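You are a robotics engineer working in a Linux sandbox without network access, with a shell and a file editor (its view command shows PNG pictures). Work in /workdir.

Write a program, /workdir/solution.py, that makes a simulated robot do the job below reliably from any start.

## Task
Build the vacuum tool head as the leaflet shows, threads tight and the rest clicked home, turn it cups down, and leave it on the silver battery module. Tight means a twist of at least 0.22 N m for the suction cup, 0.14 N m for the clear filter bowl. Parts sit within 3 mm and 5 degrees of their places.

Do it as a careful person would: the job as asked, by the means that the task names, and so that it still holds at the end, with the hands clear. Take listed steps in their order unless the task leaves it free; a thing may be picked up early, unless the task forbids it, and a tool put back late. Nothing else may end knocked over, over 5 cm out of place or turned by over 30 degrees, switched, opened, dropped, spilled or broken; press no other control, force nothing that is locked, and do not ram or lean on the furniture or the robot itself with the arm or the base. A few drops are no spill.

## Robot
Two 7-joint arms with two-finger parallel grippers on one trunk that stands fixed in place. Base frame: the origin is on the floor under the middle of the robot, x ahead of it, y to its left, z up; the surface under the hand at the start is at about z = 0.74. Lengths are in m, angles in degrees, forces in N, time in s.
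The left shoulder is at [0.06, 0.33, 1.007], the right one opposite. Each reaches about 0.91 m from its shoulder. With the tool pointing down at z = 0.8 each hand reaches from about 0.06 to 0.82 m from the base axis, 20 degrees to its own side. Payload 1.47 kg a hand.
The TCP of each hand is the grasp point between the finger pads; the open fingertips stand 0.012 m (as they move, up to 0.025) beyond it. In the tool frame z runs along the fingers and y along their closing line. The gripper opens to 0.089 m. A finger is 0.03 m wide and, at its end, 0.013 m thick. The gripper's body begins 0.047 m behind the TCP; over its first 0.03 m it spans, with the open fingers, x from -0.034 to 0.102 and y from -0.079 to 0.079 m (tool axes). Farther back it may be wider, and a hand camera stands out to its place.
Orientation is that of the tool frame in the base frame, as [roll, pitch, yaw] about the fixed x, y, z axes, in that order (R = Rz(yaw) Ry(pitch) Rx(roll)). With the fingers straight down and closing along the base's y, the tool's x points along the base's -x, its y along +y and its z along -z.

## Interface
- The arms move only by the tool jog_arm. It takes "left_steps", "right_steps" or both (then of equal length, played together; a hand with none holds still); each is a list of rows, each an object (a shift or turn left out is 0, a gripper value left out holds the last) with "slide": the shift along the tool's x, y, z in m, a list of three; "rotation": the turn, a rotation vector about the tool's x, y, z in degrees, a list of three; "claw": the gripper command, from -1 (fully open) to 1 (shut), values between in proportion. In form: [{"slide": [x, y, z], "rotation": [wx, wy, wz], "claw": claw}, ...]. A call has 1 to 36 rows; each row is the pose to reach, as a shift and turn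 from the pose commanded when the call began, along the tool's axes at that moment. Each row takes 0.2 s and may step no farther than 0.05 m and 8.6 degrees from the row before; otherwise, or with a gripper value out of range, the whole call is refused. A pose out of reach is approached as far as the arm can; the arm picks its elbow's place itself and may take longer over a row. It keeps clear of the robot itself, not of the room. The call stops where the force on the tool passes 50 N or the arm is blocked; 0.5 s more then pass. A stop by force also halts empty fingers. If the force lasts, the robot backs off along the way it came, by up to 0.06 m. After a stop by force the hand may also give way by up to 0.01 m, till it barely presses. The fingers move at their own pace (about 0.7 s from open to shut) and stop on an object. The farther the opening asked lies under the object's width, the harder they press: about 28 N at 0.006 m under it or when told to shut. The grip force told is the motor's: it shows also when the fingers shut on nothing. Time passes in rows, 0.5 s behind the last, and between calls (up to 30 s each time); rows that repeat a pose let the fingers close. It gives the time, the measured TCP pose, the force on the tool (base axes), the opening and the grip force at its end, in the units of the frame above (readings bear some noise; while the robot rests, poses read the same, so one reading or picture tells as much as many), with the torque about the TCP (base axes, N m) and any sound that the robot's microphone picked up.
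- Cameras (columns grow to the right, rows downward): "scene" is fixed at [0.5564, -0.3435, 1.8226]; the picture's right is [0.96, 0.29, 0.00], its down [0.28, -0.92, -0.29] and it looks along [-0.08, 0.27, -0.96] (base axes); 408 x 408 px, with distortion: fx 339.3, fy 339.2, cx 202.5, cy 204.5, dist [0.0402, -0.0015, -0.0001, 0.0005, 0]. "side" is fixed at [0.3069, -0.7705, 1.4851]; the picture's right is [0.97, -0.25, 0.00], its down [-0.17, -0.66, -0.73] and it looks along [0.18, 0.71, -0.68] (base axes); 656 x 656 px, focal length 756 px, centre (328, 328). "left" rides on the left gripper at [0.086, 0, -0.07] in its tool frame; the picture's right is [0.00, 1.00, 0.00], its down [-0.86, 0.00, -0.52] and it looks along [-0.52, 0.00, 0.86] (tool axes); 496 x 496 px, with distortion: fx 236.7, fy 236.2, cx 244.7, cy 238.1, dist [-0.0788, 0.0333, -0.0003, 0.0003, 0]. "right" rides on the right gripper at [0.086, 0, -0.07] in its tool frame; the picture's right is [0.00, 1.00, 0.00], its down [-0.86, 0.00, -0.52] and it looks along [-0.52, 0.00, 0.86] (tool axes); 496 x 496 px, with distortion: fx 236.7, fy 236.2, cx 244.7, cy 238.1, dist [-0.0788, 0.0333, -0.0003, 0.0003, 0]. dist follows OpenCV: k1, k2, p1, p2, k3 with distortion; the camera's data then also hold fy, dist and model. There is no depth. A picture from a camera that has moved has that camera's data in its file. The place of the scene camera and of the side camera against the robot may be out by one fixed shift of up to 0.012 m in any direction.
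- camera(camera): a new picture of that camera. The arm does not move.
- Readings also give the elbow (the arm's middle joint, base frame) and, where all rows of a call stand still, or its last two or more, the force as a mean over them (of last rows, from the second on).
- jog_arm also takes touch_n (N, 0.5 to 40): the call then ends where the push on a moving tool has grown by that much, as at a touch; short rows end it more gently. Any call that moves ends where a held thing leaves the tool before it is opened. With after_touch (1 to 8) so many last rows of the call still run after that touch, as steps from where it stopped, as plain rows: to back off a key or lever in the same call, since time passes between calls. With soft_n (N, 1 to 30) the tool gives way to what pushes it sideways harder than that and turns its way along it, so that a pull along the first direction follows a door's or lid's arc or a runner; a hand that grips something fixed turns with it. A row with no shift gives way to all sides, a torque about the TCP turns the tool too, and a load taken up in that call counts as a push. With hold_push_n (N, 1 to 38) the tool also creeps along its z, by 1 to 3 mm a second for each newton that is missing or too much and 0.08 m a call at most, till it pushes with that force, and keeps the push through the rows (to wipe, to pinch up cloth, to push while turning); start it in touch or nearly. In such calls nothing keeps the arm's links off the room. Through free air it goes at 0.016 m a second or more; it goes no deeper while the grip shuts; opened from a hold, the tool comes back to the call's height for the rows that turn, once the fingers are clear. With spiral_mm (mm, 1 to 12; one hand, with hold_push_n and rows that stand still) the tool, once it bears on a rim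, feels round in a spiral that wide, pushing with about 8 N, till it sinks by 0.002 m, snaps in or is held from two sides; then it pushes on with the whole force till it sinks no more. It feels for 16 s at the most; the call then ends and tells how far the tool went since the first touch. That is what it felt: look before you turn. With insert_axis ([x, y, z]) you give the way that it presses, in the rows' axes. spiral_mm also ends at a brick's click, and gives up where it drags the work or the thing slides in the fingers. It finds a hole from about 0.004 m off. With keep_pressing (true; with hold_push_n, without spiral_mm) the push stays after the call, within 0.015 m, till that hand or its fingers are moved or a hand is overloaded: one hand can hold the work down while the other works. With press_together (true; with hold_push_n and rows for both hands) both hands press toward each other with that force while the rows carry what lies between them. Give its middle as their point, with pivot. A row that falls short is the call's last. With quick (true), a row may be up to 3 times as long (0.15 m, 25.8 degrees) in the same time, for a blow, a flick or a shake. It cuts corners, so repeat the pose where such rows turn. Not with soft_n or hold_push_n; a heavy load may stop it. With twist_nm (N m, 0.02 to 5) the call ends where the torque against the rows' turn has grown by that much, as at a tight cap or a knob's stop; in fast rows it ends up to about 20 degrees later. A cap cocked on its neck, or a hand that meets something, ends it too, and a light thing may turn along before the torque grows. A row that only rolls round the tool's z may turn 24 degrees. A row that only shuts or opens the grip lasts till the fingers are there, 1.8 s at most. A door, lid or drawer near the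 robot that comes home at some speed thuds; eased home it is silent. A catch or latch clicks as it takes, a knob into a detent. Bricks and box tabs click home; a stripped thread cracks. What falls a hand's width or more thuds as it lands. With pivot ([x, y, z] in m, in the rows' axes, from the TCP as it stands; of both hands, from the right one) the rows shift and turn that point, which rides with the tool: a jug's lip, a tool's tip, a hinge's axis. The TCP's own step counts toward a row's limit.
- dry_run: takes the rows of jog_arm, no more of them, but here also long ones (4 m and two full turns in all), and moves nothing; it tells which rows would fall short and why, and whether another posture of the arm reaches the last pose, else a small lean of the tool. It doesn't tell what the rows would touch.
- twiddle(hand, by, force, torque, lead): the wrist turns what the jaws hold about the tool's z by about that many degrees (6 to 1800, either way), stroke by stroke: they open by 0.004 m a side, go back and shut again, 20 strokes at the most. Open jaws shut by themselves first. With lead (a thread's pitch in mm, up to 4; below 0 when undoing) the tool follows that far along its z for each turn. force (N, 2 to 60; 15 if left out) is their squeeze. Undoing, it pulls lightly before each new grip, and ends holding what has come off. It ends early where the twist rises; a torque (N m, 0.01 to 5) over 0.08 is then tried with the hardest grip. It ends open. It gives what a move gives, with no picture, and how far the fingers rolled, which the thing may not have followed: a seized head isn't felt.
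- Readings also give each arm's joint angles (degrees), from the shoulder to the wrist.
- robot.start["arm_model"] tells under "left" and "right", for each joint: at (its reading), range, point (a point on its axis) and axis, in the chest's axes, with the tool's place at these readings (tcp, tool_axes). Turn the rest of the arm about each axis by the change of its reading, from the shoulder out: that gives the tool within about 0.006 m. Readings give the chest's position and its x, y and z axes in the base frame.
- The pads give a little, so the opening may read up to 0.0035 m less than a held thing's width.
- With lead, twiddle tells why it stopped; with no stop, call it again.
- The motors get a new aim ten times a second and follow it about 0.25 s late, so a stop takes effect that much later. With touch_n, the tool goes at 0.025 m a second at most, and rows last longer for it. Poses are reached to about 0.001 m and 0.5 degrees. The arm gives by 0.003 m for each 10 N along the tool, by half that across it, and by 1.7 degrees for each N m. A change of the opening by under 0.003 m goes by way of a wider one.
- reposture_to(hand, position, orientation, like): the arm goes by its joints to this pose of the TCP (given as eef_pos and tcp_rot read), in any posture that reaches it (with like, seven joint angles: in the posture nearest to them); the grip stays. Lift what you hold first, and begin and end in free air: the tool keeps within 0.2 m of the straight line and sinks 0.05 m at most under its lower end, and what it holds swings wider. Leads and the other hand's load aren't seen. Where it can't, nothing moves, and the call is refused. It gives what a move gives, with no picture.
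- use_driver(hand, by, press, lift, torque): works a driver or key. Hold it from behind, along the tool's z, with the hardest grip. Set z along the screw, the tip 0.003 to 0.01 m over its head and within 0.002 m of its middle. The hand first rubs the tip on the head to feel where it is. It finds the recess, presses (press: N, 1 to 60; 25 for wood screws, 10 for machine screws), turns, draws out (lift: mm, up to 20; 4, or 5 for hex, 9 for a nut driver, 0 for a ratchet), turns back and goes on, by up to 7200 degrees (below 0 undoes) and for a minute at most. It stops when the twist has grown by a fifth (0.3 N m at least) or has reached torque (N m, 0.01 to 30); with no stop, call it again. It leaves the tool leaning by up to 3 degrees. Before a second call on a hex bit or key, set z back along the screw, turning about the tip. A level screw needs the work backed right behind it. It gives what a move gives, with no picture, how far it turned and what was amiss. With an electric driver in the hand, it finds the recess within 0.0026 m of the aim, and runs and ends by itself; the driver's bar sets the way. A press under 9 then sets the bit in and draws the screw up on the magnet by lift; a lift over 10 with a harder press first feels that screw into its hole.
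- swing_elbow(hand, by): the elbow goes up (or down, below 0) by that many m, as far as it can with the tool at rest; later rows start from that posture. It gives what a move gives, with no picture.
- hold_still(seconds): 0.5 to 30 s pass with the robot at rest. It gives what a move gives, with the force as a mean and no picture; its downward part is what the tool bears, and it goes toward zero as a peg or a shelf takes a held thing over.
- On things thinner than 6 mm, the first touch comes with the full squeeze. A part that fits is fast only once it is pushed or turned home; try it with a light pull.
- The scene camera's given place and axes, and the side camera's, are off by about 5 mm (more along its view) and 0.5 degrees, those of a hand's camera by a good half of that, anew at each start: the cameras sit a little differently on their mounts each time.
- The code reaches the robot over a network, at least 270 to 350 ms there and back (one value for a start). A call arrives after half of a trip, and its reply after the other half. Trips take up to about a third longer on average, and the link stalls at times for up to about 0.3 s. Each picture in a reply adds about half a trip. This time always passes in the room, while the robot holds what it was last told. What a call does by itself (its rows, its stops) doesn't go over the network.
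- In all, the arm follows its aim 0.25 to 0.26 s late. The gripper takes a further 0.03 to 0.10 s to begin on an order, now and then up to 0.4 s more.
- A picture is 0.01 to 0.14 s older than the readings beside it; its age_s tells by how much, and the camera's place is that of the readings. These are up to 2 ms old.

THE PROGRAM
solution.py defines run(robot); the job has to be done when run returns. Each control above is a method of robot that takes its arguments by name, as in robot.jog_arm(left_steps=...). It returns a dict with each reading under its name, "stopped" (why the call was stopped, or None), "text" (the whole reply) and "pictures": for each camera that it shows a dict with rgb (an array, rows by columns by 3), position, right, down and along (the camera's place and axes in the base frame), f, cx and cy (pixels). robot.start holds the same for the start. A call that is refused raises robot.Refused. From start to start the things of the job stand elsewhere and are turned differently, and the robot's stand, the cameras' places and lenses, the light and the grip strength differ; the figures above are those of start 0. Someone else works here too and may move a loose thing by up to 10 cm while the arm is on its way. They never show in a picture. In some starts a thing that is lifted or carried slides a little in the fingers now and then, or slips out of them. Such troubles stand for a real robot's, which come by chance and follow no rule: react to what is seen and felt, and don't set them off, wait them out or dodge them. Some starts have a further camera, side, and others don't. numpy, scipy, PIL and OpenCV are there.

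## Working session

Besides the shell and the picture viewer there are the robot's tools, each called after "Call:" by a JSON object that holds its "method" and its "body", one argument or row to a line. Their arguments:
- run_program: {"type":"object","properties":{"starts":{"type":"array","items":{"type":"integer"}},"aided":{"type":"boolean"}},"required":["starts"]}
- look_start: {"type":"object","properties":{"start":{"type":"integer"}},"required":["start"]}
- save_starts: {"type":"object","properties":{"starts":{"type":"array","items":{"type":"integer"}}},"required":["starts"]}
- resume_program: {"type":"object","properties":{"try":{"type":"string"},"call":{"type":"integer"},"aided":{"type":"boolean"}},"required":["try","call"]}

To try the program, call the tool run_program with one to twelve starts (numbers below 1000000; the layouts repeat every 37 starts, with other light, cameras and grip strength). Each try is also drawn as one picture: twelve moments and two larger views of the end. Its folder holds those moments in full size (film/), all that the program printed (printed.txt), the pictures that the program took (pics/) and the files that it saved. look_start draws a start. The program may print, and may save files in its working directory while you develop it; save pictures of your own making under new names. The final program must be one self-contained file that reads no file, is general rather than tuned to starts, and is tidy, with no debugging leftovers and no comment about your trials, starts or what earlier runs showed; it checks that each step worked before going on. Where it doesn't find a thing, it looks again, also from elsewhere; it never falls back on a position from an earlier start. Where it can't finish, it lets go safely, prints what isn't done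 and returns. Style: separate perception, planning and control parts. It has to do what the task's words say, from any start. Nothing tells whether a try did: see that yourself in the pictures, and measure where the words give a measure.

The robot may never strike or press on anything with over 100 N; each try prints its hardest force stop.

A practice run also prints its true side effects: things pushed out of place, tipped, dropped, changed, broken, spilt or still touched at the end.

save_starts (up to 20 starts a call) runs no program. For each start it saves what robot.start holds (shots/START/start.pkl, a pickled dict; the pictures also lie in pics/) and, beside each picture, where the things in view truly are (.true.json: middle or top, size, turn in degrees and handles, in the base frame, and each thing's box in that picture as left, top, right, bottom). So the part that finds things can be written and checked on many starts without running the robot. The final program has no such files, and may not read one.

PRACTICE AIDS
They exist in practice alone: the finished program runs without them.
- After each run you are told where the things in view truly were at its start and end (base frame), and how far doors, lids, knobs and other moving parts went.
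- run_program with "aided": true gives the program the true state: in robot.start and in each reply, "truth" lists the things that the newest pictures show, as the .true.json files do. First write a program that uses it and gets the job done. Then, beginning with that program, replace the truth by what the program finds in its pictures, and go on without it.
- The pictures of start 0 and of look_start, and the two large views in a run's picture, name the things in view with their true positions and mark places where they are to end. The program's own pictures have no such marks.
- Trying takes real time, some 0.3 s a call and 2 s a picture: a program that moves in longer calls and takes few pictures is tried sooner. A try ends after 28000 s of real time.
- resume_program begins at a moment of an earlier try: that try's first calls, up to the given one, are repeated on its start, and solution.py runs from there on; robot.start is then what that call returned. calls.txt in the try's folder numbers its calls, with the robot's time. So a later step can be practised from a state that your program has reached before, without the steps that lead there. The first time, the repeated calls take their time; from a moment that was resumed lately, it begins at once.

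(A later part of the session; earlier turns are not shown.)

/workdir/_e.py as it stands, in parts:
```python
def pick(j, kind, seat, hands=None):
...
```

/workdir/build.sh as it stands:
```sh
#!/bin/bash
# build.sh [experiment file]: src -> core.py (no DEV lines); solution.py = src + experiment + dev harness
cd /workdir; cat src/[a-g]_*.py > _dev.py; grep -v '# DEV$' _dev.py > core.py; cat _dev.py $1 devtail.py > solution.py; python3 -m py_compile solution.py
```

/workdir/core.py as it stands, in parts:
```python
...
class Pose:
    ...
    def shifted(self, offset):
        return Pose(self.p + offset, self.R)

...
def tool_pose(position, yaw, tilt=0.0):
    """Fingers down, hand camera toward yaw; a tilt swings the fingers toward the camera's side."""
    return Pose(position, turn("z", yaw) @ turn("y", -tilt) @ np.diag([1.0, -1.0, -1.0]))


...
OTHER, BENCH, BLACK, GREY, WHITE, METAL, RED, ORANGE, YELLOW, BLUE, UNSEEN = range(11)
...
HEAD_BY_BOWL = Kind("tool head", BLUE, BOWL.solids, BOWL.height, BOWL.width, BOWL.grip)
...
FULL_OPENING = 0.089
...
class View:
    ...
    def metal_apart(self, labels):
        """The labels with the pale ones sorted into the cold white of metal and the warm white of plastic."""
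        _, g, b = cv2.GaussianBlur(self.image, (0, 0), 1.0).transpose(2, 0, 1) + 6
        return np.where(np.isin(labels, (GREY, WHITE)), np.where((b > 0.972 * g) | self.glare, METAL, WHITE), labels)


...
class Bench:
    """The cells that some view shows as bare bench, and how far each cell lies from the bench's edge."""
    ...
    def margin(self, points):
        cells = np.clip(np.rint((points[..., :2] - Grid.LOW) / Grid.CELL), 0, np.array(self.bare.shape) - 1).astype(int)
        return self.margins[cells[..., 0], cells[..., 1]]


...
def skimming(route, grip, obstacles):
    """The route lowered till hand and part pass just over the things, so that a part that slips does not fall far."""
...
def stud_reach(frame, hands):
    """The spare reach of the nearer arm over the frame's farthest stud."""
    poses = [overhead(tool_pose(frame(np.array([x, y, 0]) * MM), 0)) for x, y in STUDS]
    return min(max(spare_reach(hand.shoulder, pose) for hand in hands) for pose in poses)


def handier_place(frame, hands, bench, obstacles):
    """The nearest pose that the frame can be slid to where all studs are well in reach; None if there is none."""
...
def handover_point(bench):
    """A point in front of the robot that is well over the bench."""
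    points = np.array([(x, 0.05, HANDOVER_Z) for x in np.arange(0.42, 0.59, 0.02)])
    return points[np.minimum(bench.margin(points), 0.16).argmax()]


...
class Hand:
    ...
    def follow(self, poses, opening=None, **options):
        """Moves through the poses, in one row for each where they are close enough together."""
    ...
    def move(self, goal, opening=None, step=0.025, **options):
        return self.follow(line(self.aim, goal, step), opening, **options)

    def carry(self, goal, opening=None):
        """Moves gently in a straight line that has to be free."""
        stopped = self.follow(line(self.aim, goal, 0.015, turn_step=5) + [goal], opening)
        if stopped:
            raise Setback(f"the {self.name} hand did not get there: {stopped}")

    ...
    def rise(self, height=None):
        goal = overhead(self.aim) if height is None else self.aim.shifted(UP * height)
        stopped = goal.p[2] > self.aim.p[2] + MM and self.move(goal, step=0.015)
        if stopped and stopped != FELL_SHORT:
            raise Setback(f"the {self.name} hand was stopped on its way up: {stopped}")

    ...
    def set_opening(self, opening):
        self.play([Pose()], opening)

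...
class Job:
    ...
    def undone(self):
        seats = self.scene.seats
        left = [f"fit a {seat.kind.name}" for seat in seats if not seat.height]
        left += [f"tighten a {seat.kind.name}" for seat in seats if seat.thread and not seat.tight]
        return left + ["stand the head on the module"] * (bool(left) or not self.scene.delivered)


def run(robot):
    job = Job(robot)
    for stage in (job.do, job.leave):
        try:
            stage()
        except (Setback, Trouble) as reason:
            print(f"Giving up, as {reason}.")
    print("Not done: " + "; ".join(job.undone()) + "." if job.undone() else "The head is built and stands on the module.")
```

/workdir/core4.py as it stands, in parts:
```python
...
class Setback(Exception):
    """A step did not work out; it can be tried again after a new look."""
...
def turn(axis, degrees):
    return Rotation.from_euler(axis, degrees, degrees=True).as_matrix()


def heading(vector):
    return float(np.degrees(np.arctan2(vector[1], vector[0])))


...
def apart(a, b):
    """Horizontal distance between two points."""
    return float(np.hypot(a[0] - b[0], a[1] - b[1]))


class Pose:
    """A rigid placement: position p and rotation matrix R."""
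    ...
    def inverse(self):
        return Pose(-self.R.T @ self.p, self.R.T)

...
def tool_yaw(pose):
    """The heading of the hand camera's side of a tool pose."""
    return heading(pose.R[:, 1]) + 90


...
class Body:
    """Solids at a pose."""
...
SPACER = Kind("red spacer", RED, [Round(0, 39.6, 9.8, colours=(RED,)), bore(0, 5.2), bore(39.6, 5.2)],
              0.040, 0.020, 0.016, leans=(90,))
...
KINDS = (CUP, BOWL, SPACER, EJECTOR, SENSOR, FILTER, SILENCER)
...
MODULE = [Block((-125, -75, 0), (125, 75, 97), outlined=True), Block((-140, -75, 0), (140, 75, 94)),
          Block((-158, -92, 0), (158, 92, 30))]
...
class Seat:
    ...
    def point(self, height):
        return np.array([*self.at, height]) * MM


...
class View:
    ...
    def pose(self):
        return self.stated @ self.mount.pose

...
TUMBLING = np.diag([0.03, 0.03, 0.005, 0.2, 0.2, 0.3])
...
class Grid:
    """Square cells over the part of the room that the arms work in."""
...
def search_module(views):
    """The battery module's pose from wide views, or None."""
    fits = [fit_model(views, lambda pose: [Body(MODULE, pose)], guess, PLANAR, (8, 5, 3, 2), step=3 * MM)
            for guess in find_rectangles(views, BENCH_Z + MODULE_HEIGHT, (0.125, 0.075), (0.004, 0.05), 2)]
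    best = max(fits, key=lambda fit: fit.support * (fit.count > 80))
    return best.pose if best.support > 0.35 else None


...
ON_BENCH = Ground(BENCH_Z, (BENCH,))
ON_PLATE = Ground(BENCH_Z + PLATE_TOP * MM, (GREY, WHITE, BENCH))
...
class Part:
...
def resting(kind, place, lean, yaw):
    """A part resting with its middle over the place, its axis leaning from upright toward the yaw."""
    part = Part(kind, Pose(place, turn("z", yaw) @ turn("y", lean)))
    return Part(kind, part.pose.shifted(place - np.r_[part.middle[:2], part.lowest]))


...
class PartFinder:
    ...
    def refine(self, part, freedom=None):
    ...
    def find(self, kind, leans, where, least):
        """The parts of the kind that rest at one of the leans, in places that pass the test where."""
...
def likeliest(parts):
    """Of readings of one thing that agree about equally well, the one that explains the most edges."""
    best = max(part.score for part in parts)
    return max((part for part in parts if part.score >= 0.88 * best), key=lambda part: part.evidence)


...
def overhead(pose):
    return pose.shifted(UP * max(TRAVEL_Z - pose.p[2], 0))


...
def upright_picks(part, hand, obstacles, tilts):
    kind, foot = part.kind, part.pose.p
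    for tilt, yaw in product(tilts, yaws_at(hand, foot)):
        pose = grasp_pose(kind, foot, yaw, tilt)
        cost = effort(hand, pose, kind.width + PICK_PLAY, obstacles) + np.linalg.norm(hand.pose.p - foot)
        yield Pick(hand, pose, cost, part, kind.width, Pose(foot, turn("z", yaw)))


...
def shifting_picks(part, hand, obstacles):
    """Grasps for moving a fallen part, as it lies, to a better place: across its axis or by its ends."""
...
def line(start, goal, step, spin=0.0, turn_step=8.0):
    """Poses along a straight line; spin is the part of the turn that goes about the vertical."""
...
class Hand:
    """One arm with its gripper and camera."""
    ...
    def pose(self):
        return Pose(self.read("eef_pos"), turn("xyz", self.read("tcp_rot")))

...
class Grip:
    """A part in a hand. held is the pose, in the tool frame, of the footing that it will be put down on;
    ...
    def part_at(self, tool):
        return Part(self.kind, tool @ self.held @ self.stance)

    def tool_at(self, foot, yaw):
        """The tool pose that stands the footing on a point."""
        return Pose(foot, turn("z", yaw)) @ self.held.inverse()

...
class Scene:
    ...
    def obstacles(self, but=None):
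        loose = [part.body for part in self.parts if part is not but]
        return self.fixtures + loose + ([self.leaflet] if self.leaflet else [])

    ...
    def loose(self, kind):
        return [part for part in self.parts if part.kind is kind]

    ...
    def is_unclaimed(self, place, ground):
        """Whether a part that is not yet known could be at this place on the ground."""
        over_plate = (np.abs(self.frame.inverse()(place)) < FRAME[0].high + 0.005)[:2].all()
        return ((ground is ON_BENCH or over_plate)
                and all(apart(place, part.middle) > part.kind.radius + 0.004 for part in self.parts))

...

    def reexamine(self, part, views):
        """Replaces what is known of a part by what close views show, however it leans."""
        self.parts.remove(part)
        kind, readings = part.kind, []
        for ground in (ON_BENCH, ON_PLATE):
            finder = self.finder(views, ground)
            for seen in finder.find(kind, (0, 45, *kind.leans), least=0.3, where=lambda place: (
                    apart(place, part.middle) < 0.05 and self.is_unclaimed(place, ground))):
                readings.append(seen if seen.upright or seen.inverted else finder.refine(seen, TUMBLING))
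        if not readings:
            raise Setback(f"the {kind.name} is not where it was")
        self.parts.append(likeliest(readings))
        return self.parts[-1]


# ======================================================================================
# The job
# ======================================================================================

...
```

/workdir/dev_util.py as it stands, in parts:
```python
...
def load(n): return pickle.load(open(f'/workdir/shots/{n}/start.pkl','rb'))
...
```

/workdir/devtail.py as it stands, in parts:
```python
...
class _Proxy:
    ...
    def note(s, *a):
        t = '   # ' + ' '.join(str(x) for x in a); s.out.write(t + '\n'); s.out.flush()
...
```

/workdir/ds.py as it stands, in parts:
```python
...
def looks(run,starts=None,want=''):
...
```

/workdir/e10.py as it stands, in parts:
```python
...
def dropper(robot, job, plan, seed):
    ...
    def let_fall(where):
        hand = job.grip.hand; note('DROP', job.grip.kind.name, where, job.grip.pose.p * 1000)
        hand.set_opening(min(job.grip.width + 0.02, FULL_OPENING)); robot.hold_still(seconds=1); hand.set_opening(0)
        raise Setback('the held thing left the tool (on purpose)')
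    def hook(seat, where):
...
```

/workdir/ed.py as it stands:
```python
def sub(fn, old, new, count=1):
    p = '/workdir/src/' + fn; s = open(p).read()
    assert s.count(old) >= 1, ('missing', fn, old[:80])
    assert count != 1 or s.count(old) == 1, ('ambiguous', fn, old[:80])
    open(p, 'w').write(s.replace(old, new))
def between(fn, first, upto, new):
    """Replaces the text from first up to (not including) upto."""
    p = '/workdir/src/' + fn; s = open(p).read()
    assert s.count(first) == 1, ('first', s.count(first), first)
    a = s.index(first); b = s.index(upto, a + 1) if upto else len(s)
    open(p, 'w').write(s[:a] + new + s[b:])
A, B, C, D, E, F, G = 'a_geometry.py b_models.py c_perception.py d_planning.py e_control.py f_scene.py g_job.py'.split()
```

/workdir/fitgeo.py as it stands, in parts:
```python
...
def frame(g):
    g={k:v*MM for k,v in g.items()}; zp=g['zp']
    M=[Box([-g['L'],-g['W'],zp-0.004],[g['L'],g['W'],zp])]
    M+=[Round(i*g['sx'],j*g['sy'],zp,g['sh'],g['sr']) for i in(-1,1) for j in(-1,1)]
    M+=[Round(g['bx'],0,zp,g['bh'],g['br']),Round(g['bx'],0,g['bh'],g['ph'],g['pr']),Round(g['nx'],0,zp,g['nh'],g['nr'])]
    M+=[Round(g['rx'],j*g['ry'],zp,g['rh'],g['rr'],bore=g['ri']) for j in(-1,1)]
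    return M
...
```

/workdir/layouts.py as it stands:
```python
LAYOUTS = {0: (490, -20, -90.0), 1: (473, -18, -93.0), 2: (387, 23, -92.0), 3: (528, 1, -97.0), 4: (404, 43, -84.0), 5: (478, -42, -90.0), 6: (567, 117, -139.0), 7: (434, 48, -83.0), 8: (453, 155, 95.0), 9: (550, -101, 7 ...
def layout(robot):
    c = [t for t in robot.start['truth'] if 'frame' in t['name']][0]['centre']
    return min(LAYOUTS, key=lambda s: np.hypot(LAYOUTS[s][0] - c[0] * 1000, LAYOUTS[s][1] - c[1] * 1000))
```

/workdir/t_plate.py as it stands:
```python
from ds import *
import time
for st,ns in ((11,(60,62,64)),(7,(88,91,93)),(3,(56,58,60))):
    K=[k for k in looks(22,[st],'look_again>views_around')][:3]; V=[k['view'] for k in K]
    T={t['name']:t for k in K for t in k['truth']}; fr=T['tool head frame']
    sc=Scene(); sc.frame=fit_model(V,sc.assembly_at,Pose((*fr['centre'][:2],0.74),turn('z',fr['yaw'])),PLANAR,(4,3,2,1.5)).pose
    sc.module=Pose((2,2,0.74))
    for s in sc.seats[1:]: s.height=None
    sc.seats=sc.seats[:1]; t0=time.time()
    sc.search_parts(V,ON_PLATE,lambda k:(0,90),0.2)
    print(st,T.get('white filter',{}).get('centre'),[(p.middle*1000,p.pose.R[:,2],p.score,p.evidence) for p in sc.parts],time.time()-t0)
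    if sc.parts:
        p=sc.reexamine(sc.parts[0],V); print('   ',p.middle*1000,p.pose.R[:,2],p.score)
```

```bash
cd /workdir && python3 - <<'EOF'
from ed import *
sub(C, """        return np.where(np.isin(labels, (GREY, WHITE)), np.where((b > 0.972 * g) | self.glare, METAL, WHITE), labels)
""", """        pale = np.where((b > 0.972 * g) | self.glare, METAL, WHITE).astype(np.uint8)
        return np.where(np.isin(labels, (GREY, WHITE)), pale, labels)
""")
EOF
./build.sh; export OMP_NUM_THREADS=1 OPENBLAS_NUM_THREADS=1; python3 t_plate.py; python3 t_fall.py drop
```

```text
11 [0.512, 0.099, 0.779] [(array([512.36,  98.65, 779.01]), array([0., 0., 1.]), 0.9334075044412942, 230.52210009098053)] 2.2769951820373535
    [512.36  98.65 779.01] [0. 0. 1.] 0.9334075044412942
7 [0.433, 0.137, 0.776] [(array([432.55, 136.09, 776.2 ]), array([ 0.16, -0.99,  0.  ]), 0.9641541436889275, 197.73819065093994)] 1.269338846206665
    [432.38 137.01 783.63] [ 0.09 -0.66  0.74] 0.7138573195480775
3 [0.354, 0.317, 0.009] [] 0.03984808921813965
== 21/1 65s
  red spacer tilt 90 lean 90 head -96 err [ 0.31 -0.01 -0.2 ] score 0.90 ev 133
  white filter tilt 90 lean 90 head -90 err [-0.44  0.45  0.2 ] score 1.00 ev 185
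  suction cup tilt 83 lean 83 head 97 err [-0.34 -0.44  1.06] score 0.91 ev 561
  clear filter bowl tilt 90 lean 90 head 142 err [-0.95 -0.06  0.8 ] score 0.90 ev 442
  yellow ejector tilt 90 lean 90 head 135 err [-0.56 -0.54  0.5 ] score 0.91 ev 187
  black silencer tilt 90 lean 90 head 91 err [-1.05  0.77 -0.15] score 0.86 ev 141
  orange tipped sensor tilt 90 lean 90 head 179 err [-0.4  -0.01 -0.2 ] score 0.85 ev 174
== 21/3 39s
  red spacer tilt 90 lean 90 head 25 err [ 0.13 -0.33 -0.2 ] score 1.00 ev 366
  suction cup tilt 73 lean 73 head 130 err [ 0.79 -0.3   0.4 ] score 0.89 ev 191
  suction cup tilt 180 lean 180 head 0 err [ 0.14  0.18 -0.4 ] score 0.85 ev 613
  clear filter bowl AS red spacer tilt 90 lean 0 head 0 err [-16.65   4.23 744.01] score 0.81 ev 439
  yellow ejector tilt 39 lean 90 head 165 err [ 0.16  1.85 -9.5 ] score 0.56 ev 32
  orange tipped sensor tilt 90 lean 90 head -60 err [ 0.48  0.16 -0.2 ] score 0.91 ev 218
== 21/4 46s
  red spacer tilt 0 lean 0 head 0 err [-1.24  0.86  0.01] score 0.62 ev 133
  red spacer tilt 90 lean 90 head 57 err [-0.51 -0.03 -0.2 ] score 0.99 ev 473
  suction cup tilt 180 lean 180 head 0 err [-0.39  0.75 -0.4 ] score 0.99 ev 591
  suction cup tilt 83 lean 83 head -68 err [-0.72  0.    1.06] score 0.93 ev 230
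  clear filter bowl tilt 180 lean 180 head 0 err [-1.54 -1.26 -1.4 ] score 0.78 ev 129
  yellow ejector tilt 90 lean 90 head -100 err [-0.22 -0.37  0.5 ] score 0.99 ev 224
  black silencer tilt 90 lean 90 head -117 err [-0.53 -0.05 -0.15] score 0.89 ev 139
  orange tipped sensor tilt 90 lean 0 head 0 err [13.97  0.94 10.  ] score 0.57 ev 37
== 21/7 58s
  red spacer tilt 90 lean 90 head -19 err [ 0.67  0.01 -0.2 ] score 0.90 ev 205
  white filter tilt 90 lean 90 head 49 err [-0.45  0.28  0.2 ] score 0.95 ev 305
  suction cup tilt 83 lean 83 head -146 err [-0.12 -1.2   1.06] score 0.82 ev 113
  suction cup tilt 83 lean 83 head -135 err [-0.19 -0.45  1.06] score 0.90 ev 173
  MISSED clear filter bowl [0.19 0.06 0.06] 90
  yellow ejector tilt 58 lean 90 head -98 err [-2.38 -0.98 -7.5 ] score 0.77 ev 91
  black silencer tilt 180 lean 180 head 0 err [-0.78 -0.93 -1.7 ] score 0.99 ev 229
  orange tipped sensor tilt 90 lean 90 head -84 err [-0.49 -0.3  -0.2 ] score 0.91 ev 211
== 21/8 62s
  red spacer tilt 90 lean 90 head 13 err [ 0.77 -0.55 -0.2 ] score 0.99 ev 419
  red spacer tilt 90 lean 90 head 0 err [ 0.22 -0.92 -0.2 ] score 0.97 ev 273
  MISSED white filter [0.44 0.14 0.78] 108
  suction cup tilt 180 lean 180 head 0 err [ 0.42 -0.55 -0.4 ] score 0.97 ev 621
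  suction cup tilt 83 lean 83 head -131 err [ 0.07 -1.31  1.06] score 0.98 ev 324
  clear filter bowl tilt 180 lean 180 head 0 err [ 0.08  0.74 -1.4 ] score 0.91 ev 461
  black silencer tilt 90 lean 90 head 26 err [ 1.19 -0.36 -0.15] score 0.97 ev 232
  orange tipped sensor tilt 90 lean 90 head -124 err [-0.12 -0.35 -0.2 ] score 0.97 ev 254
== 21/12 55s
  red spacer tilt 0 lean 0 head 0 err [-3.03  2.19  0.01] score 0.63 ev 56
  red spacer tilt 90 lean 90 head -60 err [ 0.5  -0.41 -0.2 ] score 1.00 ev 297
  white filter tilt 90 lean 0 head 0 err [2.47 0.37 3.01] score 0.73 ev 50
  suction cup tilt 83 lean 83 head 46 err [1.41 0.18 1.06] score 0.82 ev 247
  suction cup AS yellow ejector tilt 83 lean 0 head 0 err [-9.44 -2.98  0.5 ] score 0.56 ev 111
  MISSED suction cup [0.73 0.19 0.76] 73
  MISSED yellow ejector [ 0.45 -0.01  0.78] 90
  MISSED black silencer [0.65 0.44 0.01] 90
  orange tipped sensor tilt 90 lean 90 head 57 err [ 0.87 -0.   -0.2 ] score 0.94 ev 318
```

```bash
cd /workdir && python3 - <<'EOF'
from ed import *
between(F, "    def reexamine(self, part, views):", None, '''    def reexamine(self, part, views):
        """Replaces what is known of a part by what close views show; if it does not rest freely, it may lean."""
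        self.parts.remove(part)
        kind, readings = part.kind, []
        for propped, leans in ((False, (0, *kind.leans)), (True, (45, 90))):
            for ground in (ON_BENCH, ON_PLATE) if all(reading.score < 0.8 for reading in readings) else ():
                finder = self.finder(views, ground)
                found = finder.find(kind, leans, least=0.3, where=lambda place: (
                    apart(place, part.middle) < 0.05 and self.is_unclaimed(place, ground)))
                readings += [finder.refine(seen, TUMBLING) if propped else seen for seen in found]
        if not readings:
            raise Setback(f"the {kind.name} is not where it was")
        self.parts.append(likeliest(readings))
        note('examined', kind.name, self.parts[-1].middle * 1000, self.parts[-1].pose.R[:, 2], [(round(p.score, 2), round(p.evidence)) for p in readings])  # DEV
        return self.parts[-1]


''')
EOF
./build.sh; export OMP_NUM_THREADS=1 OPENBLAS_NUM_THREADS=1; python3 t_plate.py
cat > t_geo.py <<'EOF'
"""offline checks of planning on the surveys of run 22"""
from ds import *
import core4, time
class H:
    def __init__(s,st,n):
        s.name=n; s.shoulder=np.array(st['chest position'])+st['arm_model'][n]['point'][0]; s.pose=Pose((0.33,0,1))
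    swing_of=Hand.swing_of
for st in (20,5,3,8,10):
    K=list(looks(22,[st],'survey>wide_views')); V=[k['view'] for k in K]
    T={(t['name'],tuple(np.round(t.get('centre',t.get('top')),2))):t for k in K for t in k['truth']}.values()
    start=pickle.load(open('runs/022_start%d/log.pkl'%st,'rb'))[0][2]; hands=[H(start,'right'),H(start,'left')]
    sc=Scene(); fr=[t for t in T if 'frame' in t['name']][0]; sc.frame=Pose((*fr['centre'][:2],0.74),turn('z',fr['yaw'])); sc.module=search_module(V)
    sc.parts=[Part(k,Pose((*t['centre'][:2],0.74))) for t in T for k in KINDS if k.name==t['name']]
    b=Bench(V); t0=time.time()
    print(st,'shoulders',hands[0].shoulder,'margin of frame',b.margin(sc.frame.p),'edge x',[round(Grid.LOW[0]+Grid.CELL*np.argmax(b.margins[:,j]>0),3) for j in (60,140,220)],'handover',handover_point(b),'stud reach %.3f'%stud_reach(sc.frame,hands))
    if stud_reach(sc.frame,hands)<0.02:
        p=handier_place(sc.frame,hands,b,[p.body for p in sc.parts]+[Body(MODULE,sc.module)]); print('  ->',p and p.p-sc.frame.p,time.time()-t0)
    if st==5:
        sc.frame=Pose((0.483,-0.046,0.74),turn('z',-90))
        for s in sc.seats[:6]: s.height=s.home
        part=resting(SPACER,np.array([0.5035,-0.0713,0.767]),90,heading((0.55,-0.84))); t0=time.time()
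        picks=sorted((p for h in hands for p in shifting_picks(part,h,sc.obstacles())),key=lambda p:p.cost)
        print([(p.hand.name,round(p.cost,2),p.width,p.opening,round(tool_yaw(p.pose))) for p in picks[:6]],time.time()-t0)
        part=sc.loose(SPACER)[1]; pick=min(upright_picks(part,hands[1],sc.obstacles(but=part),[0]),key=lambda p:p.cost); sc.parts.remove(part)
        g=Grip(hands[1],SPACER,0.02,pick.pose.inverse()@pick.footing); goal=g.tool_at(sc.frame(sc.seats[8].point(94)),-40)
        route=line(overhead(pick.pose),overhead(goal),0.03); t0=time.time()
        print([round((g.part_at(p).lowest-0.74)*1000) for p in skimming(route,g,sc.obstacles())],time.time()-t0)
EOF
python3 t_geo.py
```

```text
11 [0.512, 0.099, 0.779] [(array([512.36,  98.65, 779.01]), array([0., 0., 1.]), 0.9334075044412942, 230.52210009098053)] 1.616572618484497
    [512.36  98.65 779.01] [0. 0. 1.] 0.9334075044412942
7 [0.433, 0.137, 0.776] [(array([432.55, 136.09, 776.2 ]), array([ 0.16, -0.99,  0.  ]), 0.9641541436889275, 197.73819065093994)] 0.8899948596954346
    [432.55 136.09 776.2 ] [ 0.16 -0.99  0.  ] 0.9641541436889275
3 [0.354, 0.317, 0.009] [] 0.03706645965576172
20 shoulders [ 0.06 -0.33  1.01] margin of frame 0.18622504 edge x [np.float64(0.415), np.float64(0.41), np.float64(0.41)] handover [0.58 0.05 0.99] stud reach 0.012
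  -> [-0.03  0.01  0.  ] 0.022254228591918945
5 shoulders [ 0.06 -0.33  1.01] margin of frame 0.119375 edge x [np.float64(0.36), np.float64(0.36), np.float64(0.36)] handover [0.54 0.05 0.99] stud reach 0.164
[('right', np.float64(3.69), 0.04, 0.046, 33), ('left', np.float64(3.95), 0.04, 0.046, 33), ('left', np.float64(4.03), 0.04, 0.046, 213), ('right', np.float64(4.05), 0.04, 0.046, 33), ('right', np.float64(4.09), 0.04, 0.046, 33), ('right', np.float64(4.25), 0.04, 0.046, 33)] 1.7807285785675049
[60, 70, 90, 90, 90, 90, 90, 90, 100, 100] 0.0860595703125
3 shoulders [ 0.06 -0.33  1.01] margin of frame 0.119375 edge x [np.float64(0.41), np.float64(0.41), np.float64(0.415)] handover [0.58 0.05 0.99] stud reach 0.132
8 shoulders [ 0.06 -0.33  1.01] margin of frame 0.14324999 edge x [np.float64(0.315), np.float64(0.31), np.float64(0.31)] handover [0.48 0.05 0.99] stud reach 0.197
10 shoulders [ 0.06 -0.33  1.01] margin of frame 0.090725 edge x [np.float64(0.27), np.float64(0.265), np.float64(0.265)] handover [0.44 0.05 0.99] stud reach 0.244
```

```bash
cd /workdir && cat > e10_body.py <<'EOF'

def dropper(robot, job, plan, seed):
    rng = np.random.default_rng(seed); now = [None]
    def let_fall(where):
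        hand = job.grip.hand; note('DROP', job.grip.kind.name, where, job.grip.pose.p * 1000)
        hand.set_opening(min(job.grip.width + 0.02, FULL_OPENING)); robot.hold_still(seconds=1); hand.set_opening(0 if job.grip.kind in KINDS else FULL_OPENING)
        raise Setback('the held thing left the tool (on purpose)')
    def hook(seat, where):
        hand = job.grip.hand
        if seat is None:
            if where in plan: plan.remove(where); let_fall(where)
            for p in plan:
                if where == 'lifted' and job.grip.kind is HEAD_BY_BOWL and isinstance(p, int):
                    plan.remove(p); up = tool_pose(handover_point(job.scene.bench), 0); s = Pose(up.p, turn('x', -p) @ up.R)
                    hand.carry(up.shifted(-up.R @ job.grip.held.p * [1, 1, 0])); hand.carry(s.shifted(-s.R @ job.grip.held.p * [1, 1, p / 90])); let_fall(p)
            return
        key = (job.scene.seats.index(seat), where)
        if key in plan:
            plan.remove(key)
            hand.move(hand.aim.shifted(np.r_[rng.normal(0, 0.004 if where == 'hover' else 0.0007, 2), 0]))
            let_fall(where)
    job.hook = hook
    fetch, bring = job.fetch, job.bring
    def fetching(seat):
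        now[0] = None; fetch(seat); now[0] = seat
    def bringing(goal):
        key = now[0] and (job.scene.seats.index(now[0]), 'way')
        if key in plan:
            plan.remove(key); hand = job.grip.hand
            route = skimming(hand.route(goal), job.grip, job.scene.obstacles()); hand.rise(route[0].p[2] - hand.aim.p[2])
            hand.follow(route[:1 + int(rng.uniform(0, 0.9) * len(route))])
            hand.move(hand.aim @ Pose((0, 0, 0), turn('y', rng.choice([-1, 1]) * rng.uniform(5, 14))))
            let_fall('way')
        bring(goal)
    job.fetch, job.bring = fetching, bringing
def finish(robot, job):
    for stage in (job.do, job.leave):
        try:
            stage()
        except (Setback, Trouble) as reason:
            print(f"Giving up, as {reason}.")
    print("Not done: " + "; ".join(job.undone()) + "." if job.undone() else "The head is built and stands on the module.")
EOF
cat > e10_main.py <<'EOF'
def experiment(robot):
    s = layout(robot); job = Job(robot)
    plans = {3: [(0, 'way'), (2, 'way'), (4, 'way'), (10, 'way'), 'turned'], 5: [(1, 'way'), (3, 'way'), (6, 'way'), (11, 'way'), 'sideways'],
             7: [(0, 'hover'), (2, 'mouth'), (5, 'hover'), (7, 'mouth'), 'lifted'], 8: [(1, 'mouth'), (3, 'mouth'), (6, 'hover'), (12, 'mouth'), 'sideways'],
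             0: ['lifted', 45], 2: ['sideways'], 4: ['turned', 'turned'], 12: [60], 14: [30, 'sideways']}
    dropper(robot, job, plans.get(s, []), s)
    finish(robot, job)
EOF
cat layouts.py e10_body.py e10_main.py > e10.py; ./build.sh e10.py && python3 lint.py core.py | grep -v 'unused local'
```

```text
unused globals ['run']
long lines [528, 730, 1139, 1313, 1505, 1587, 1637, 1840, 2028, 2063, 2135]
```

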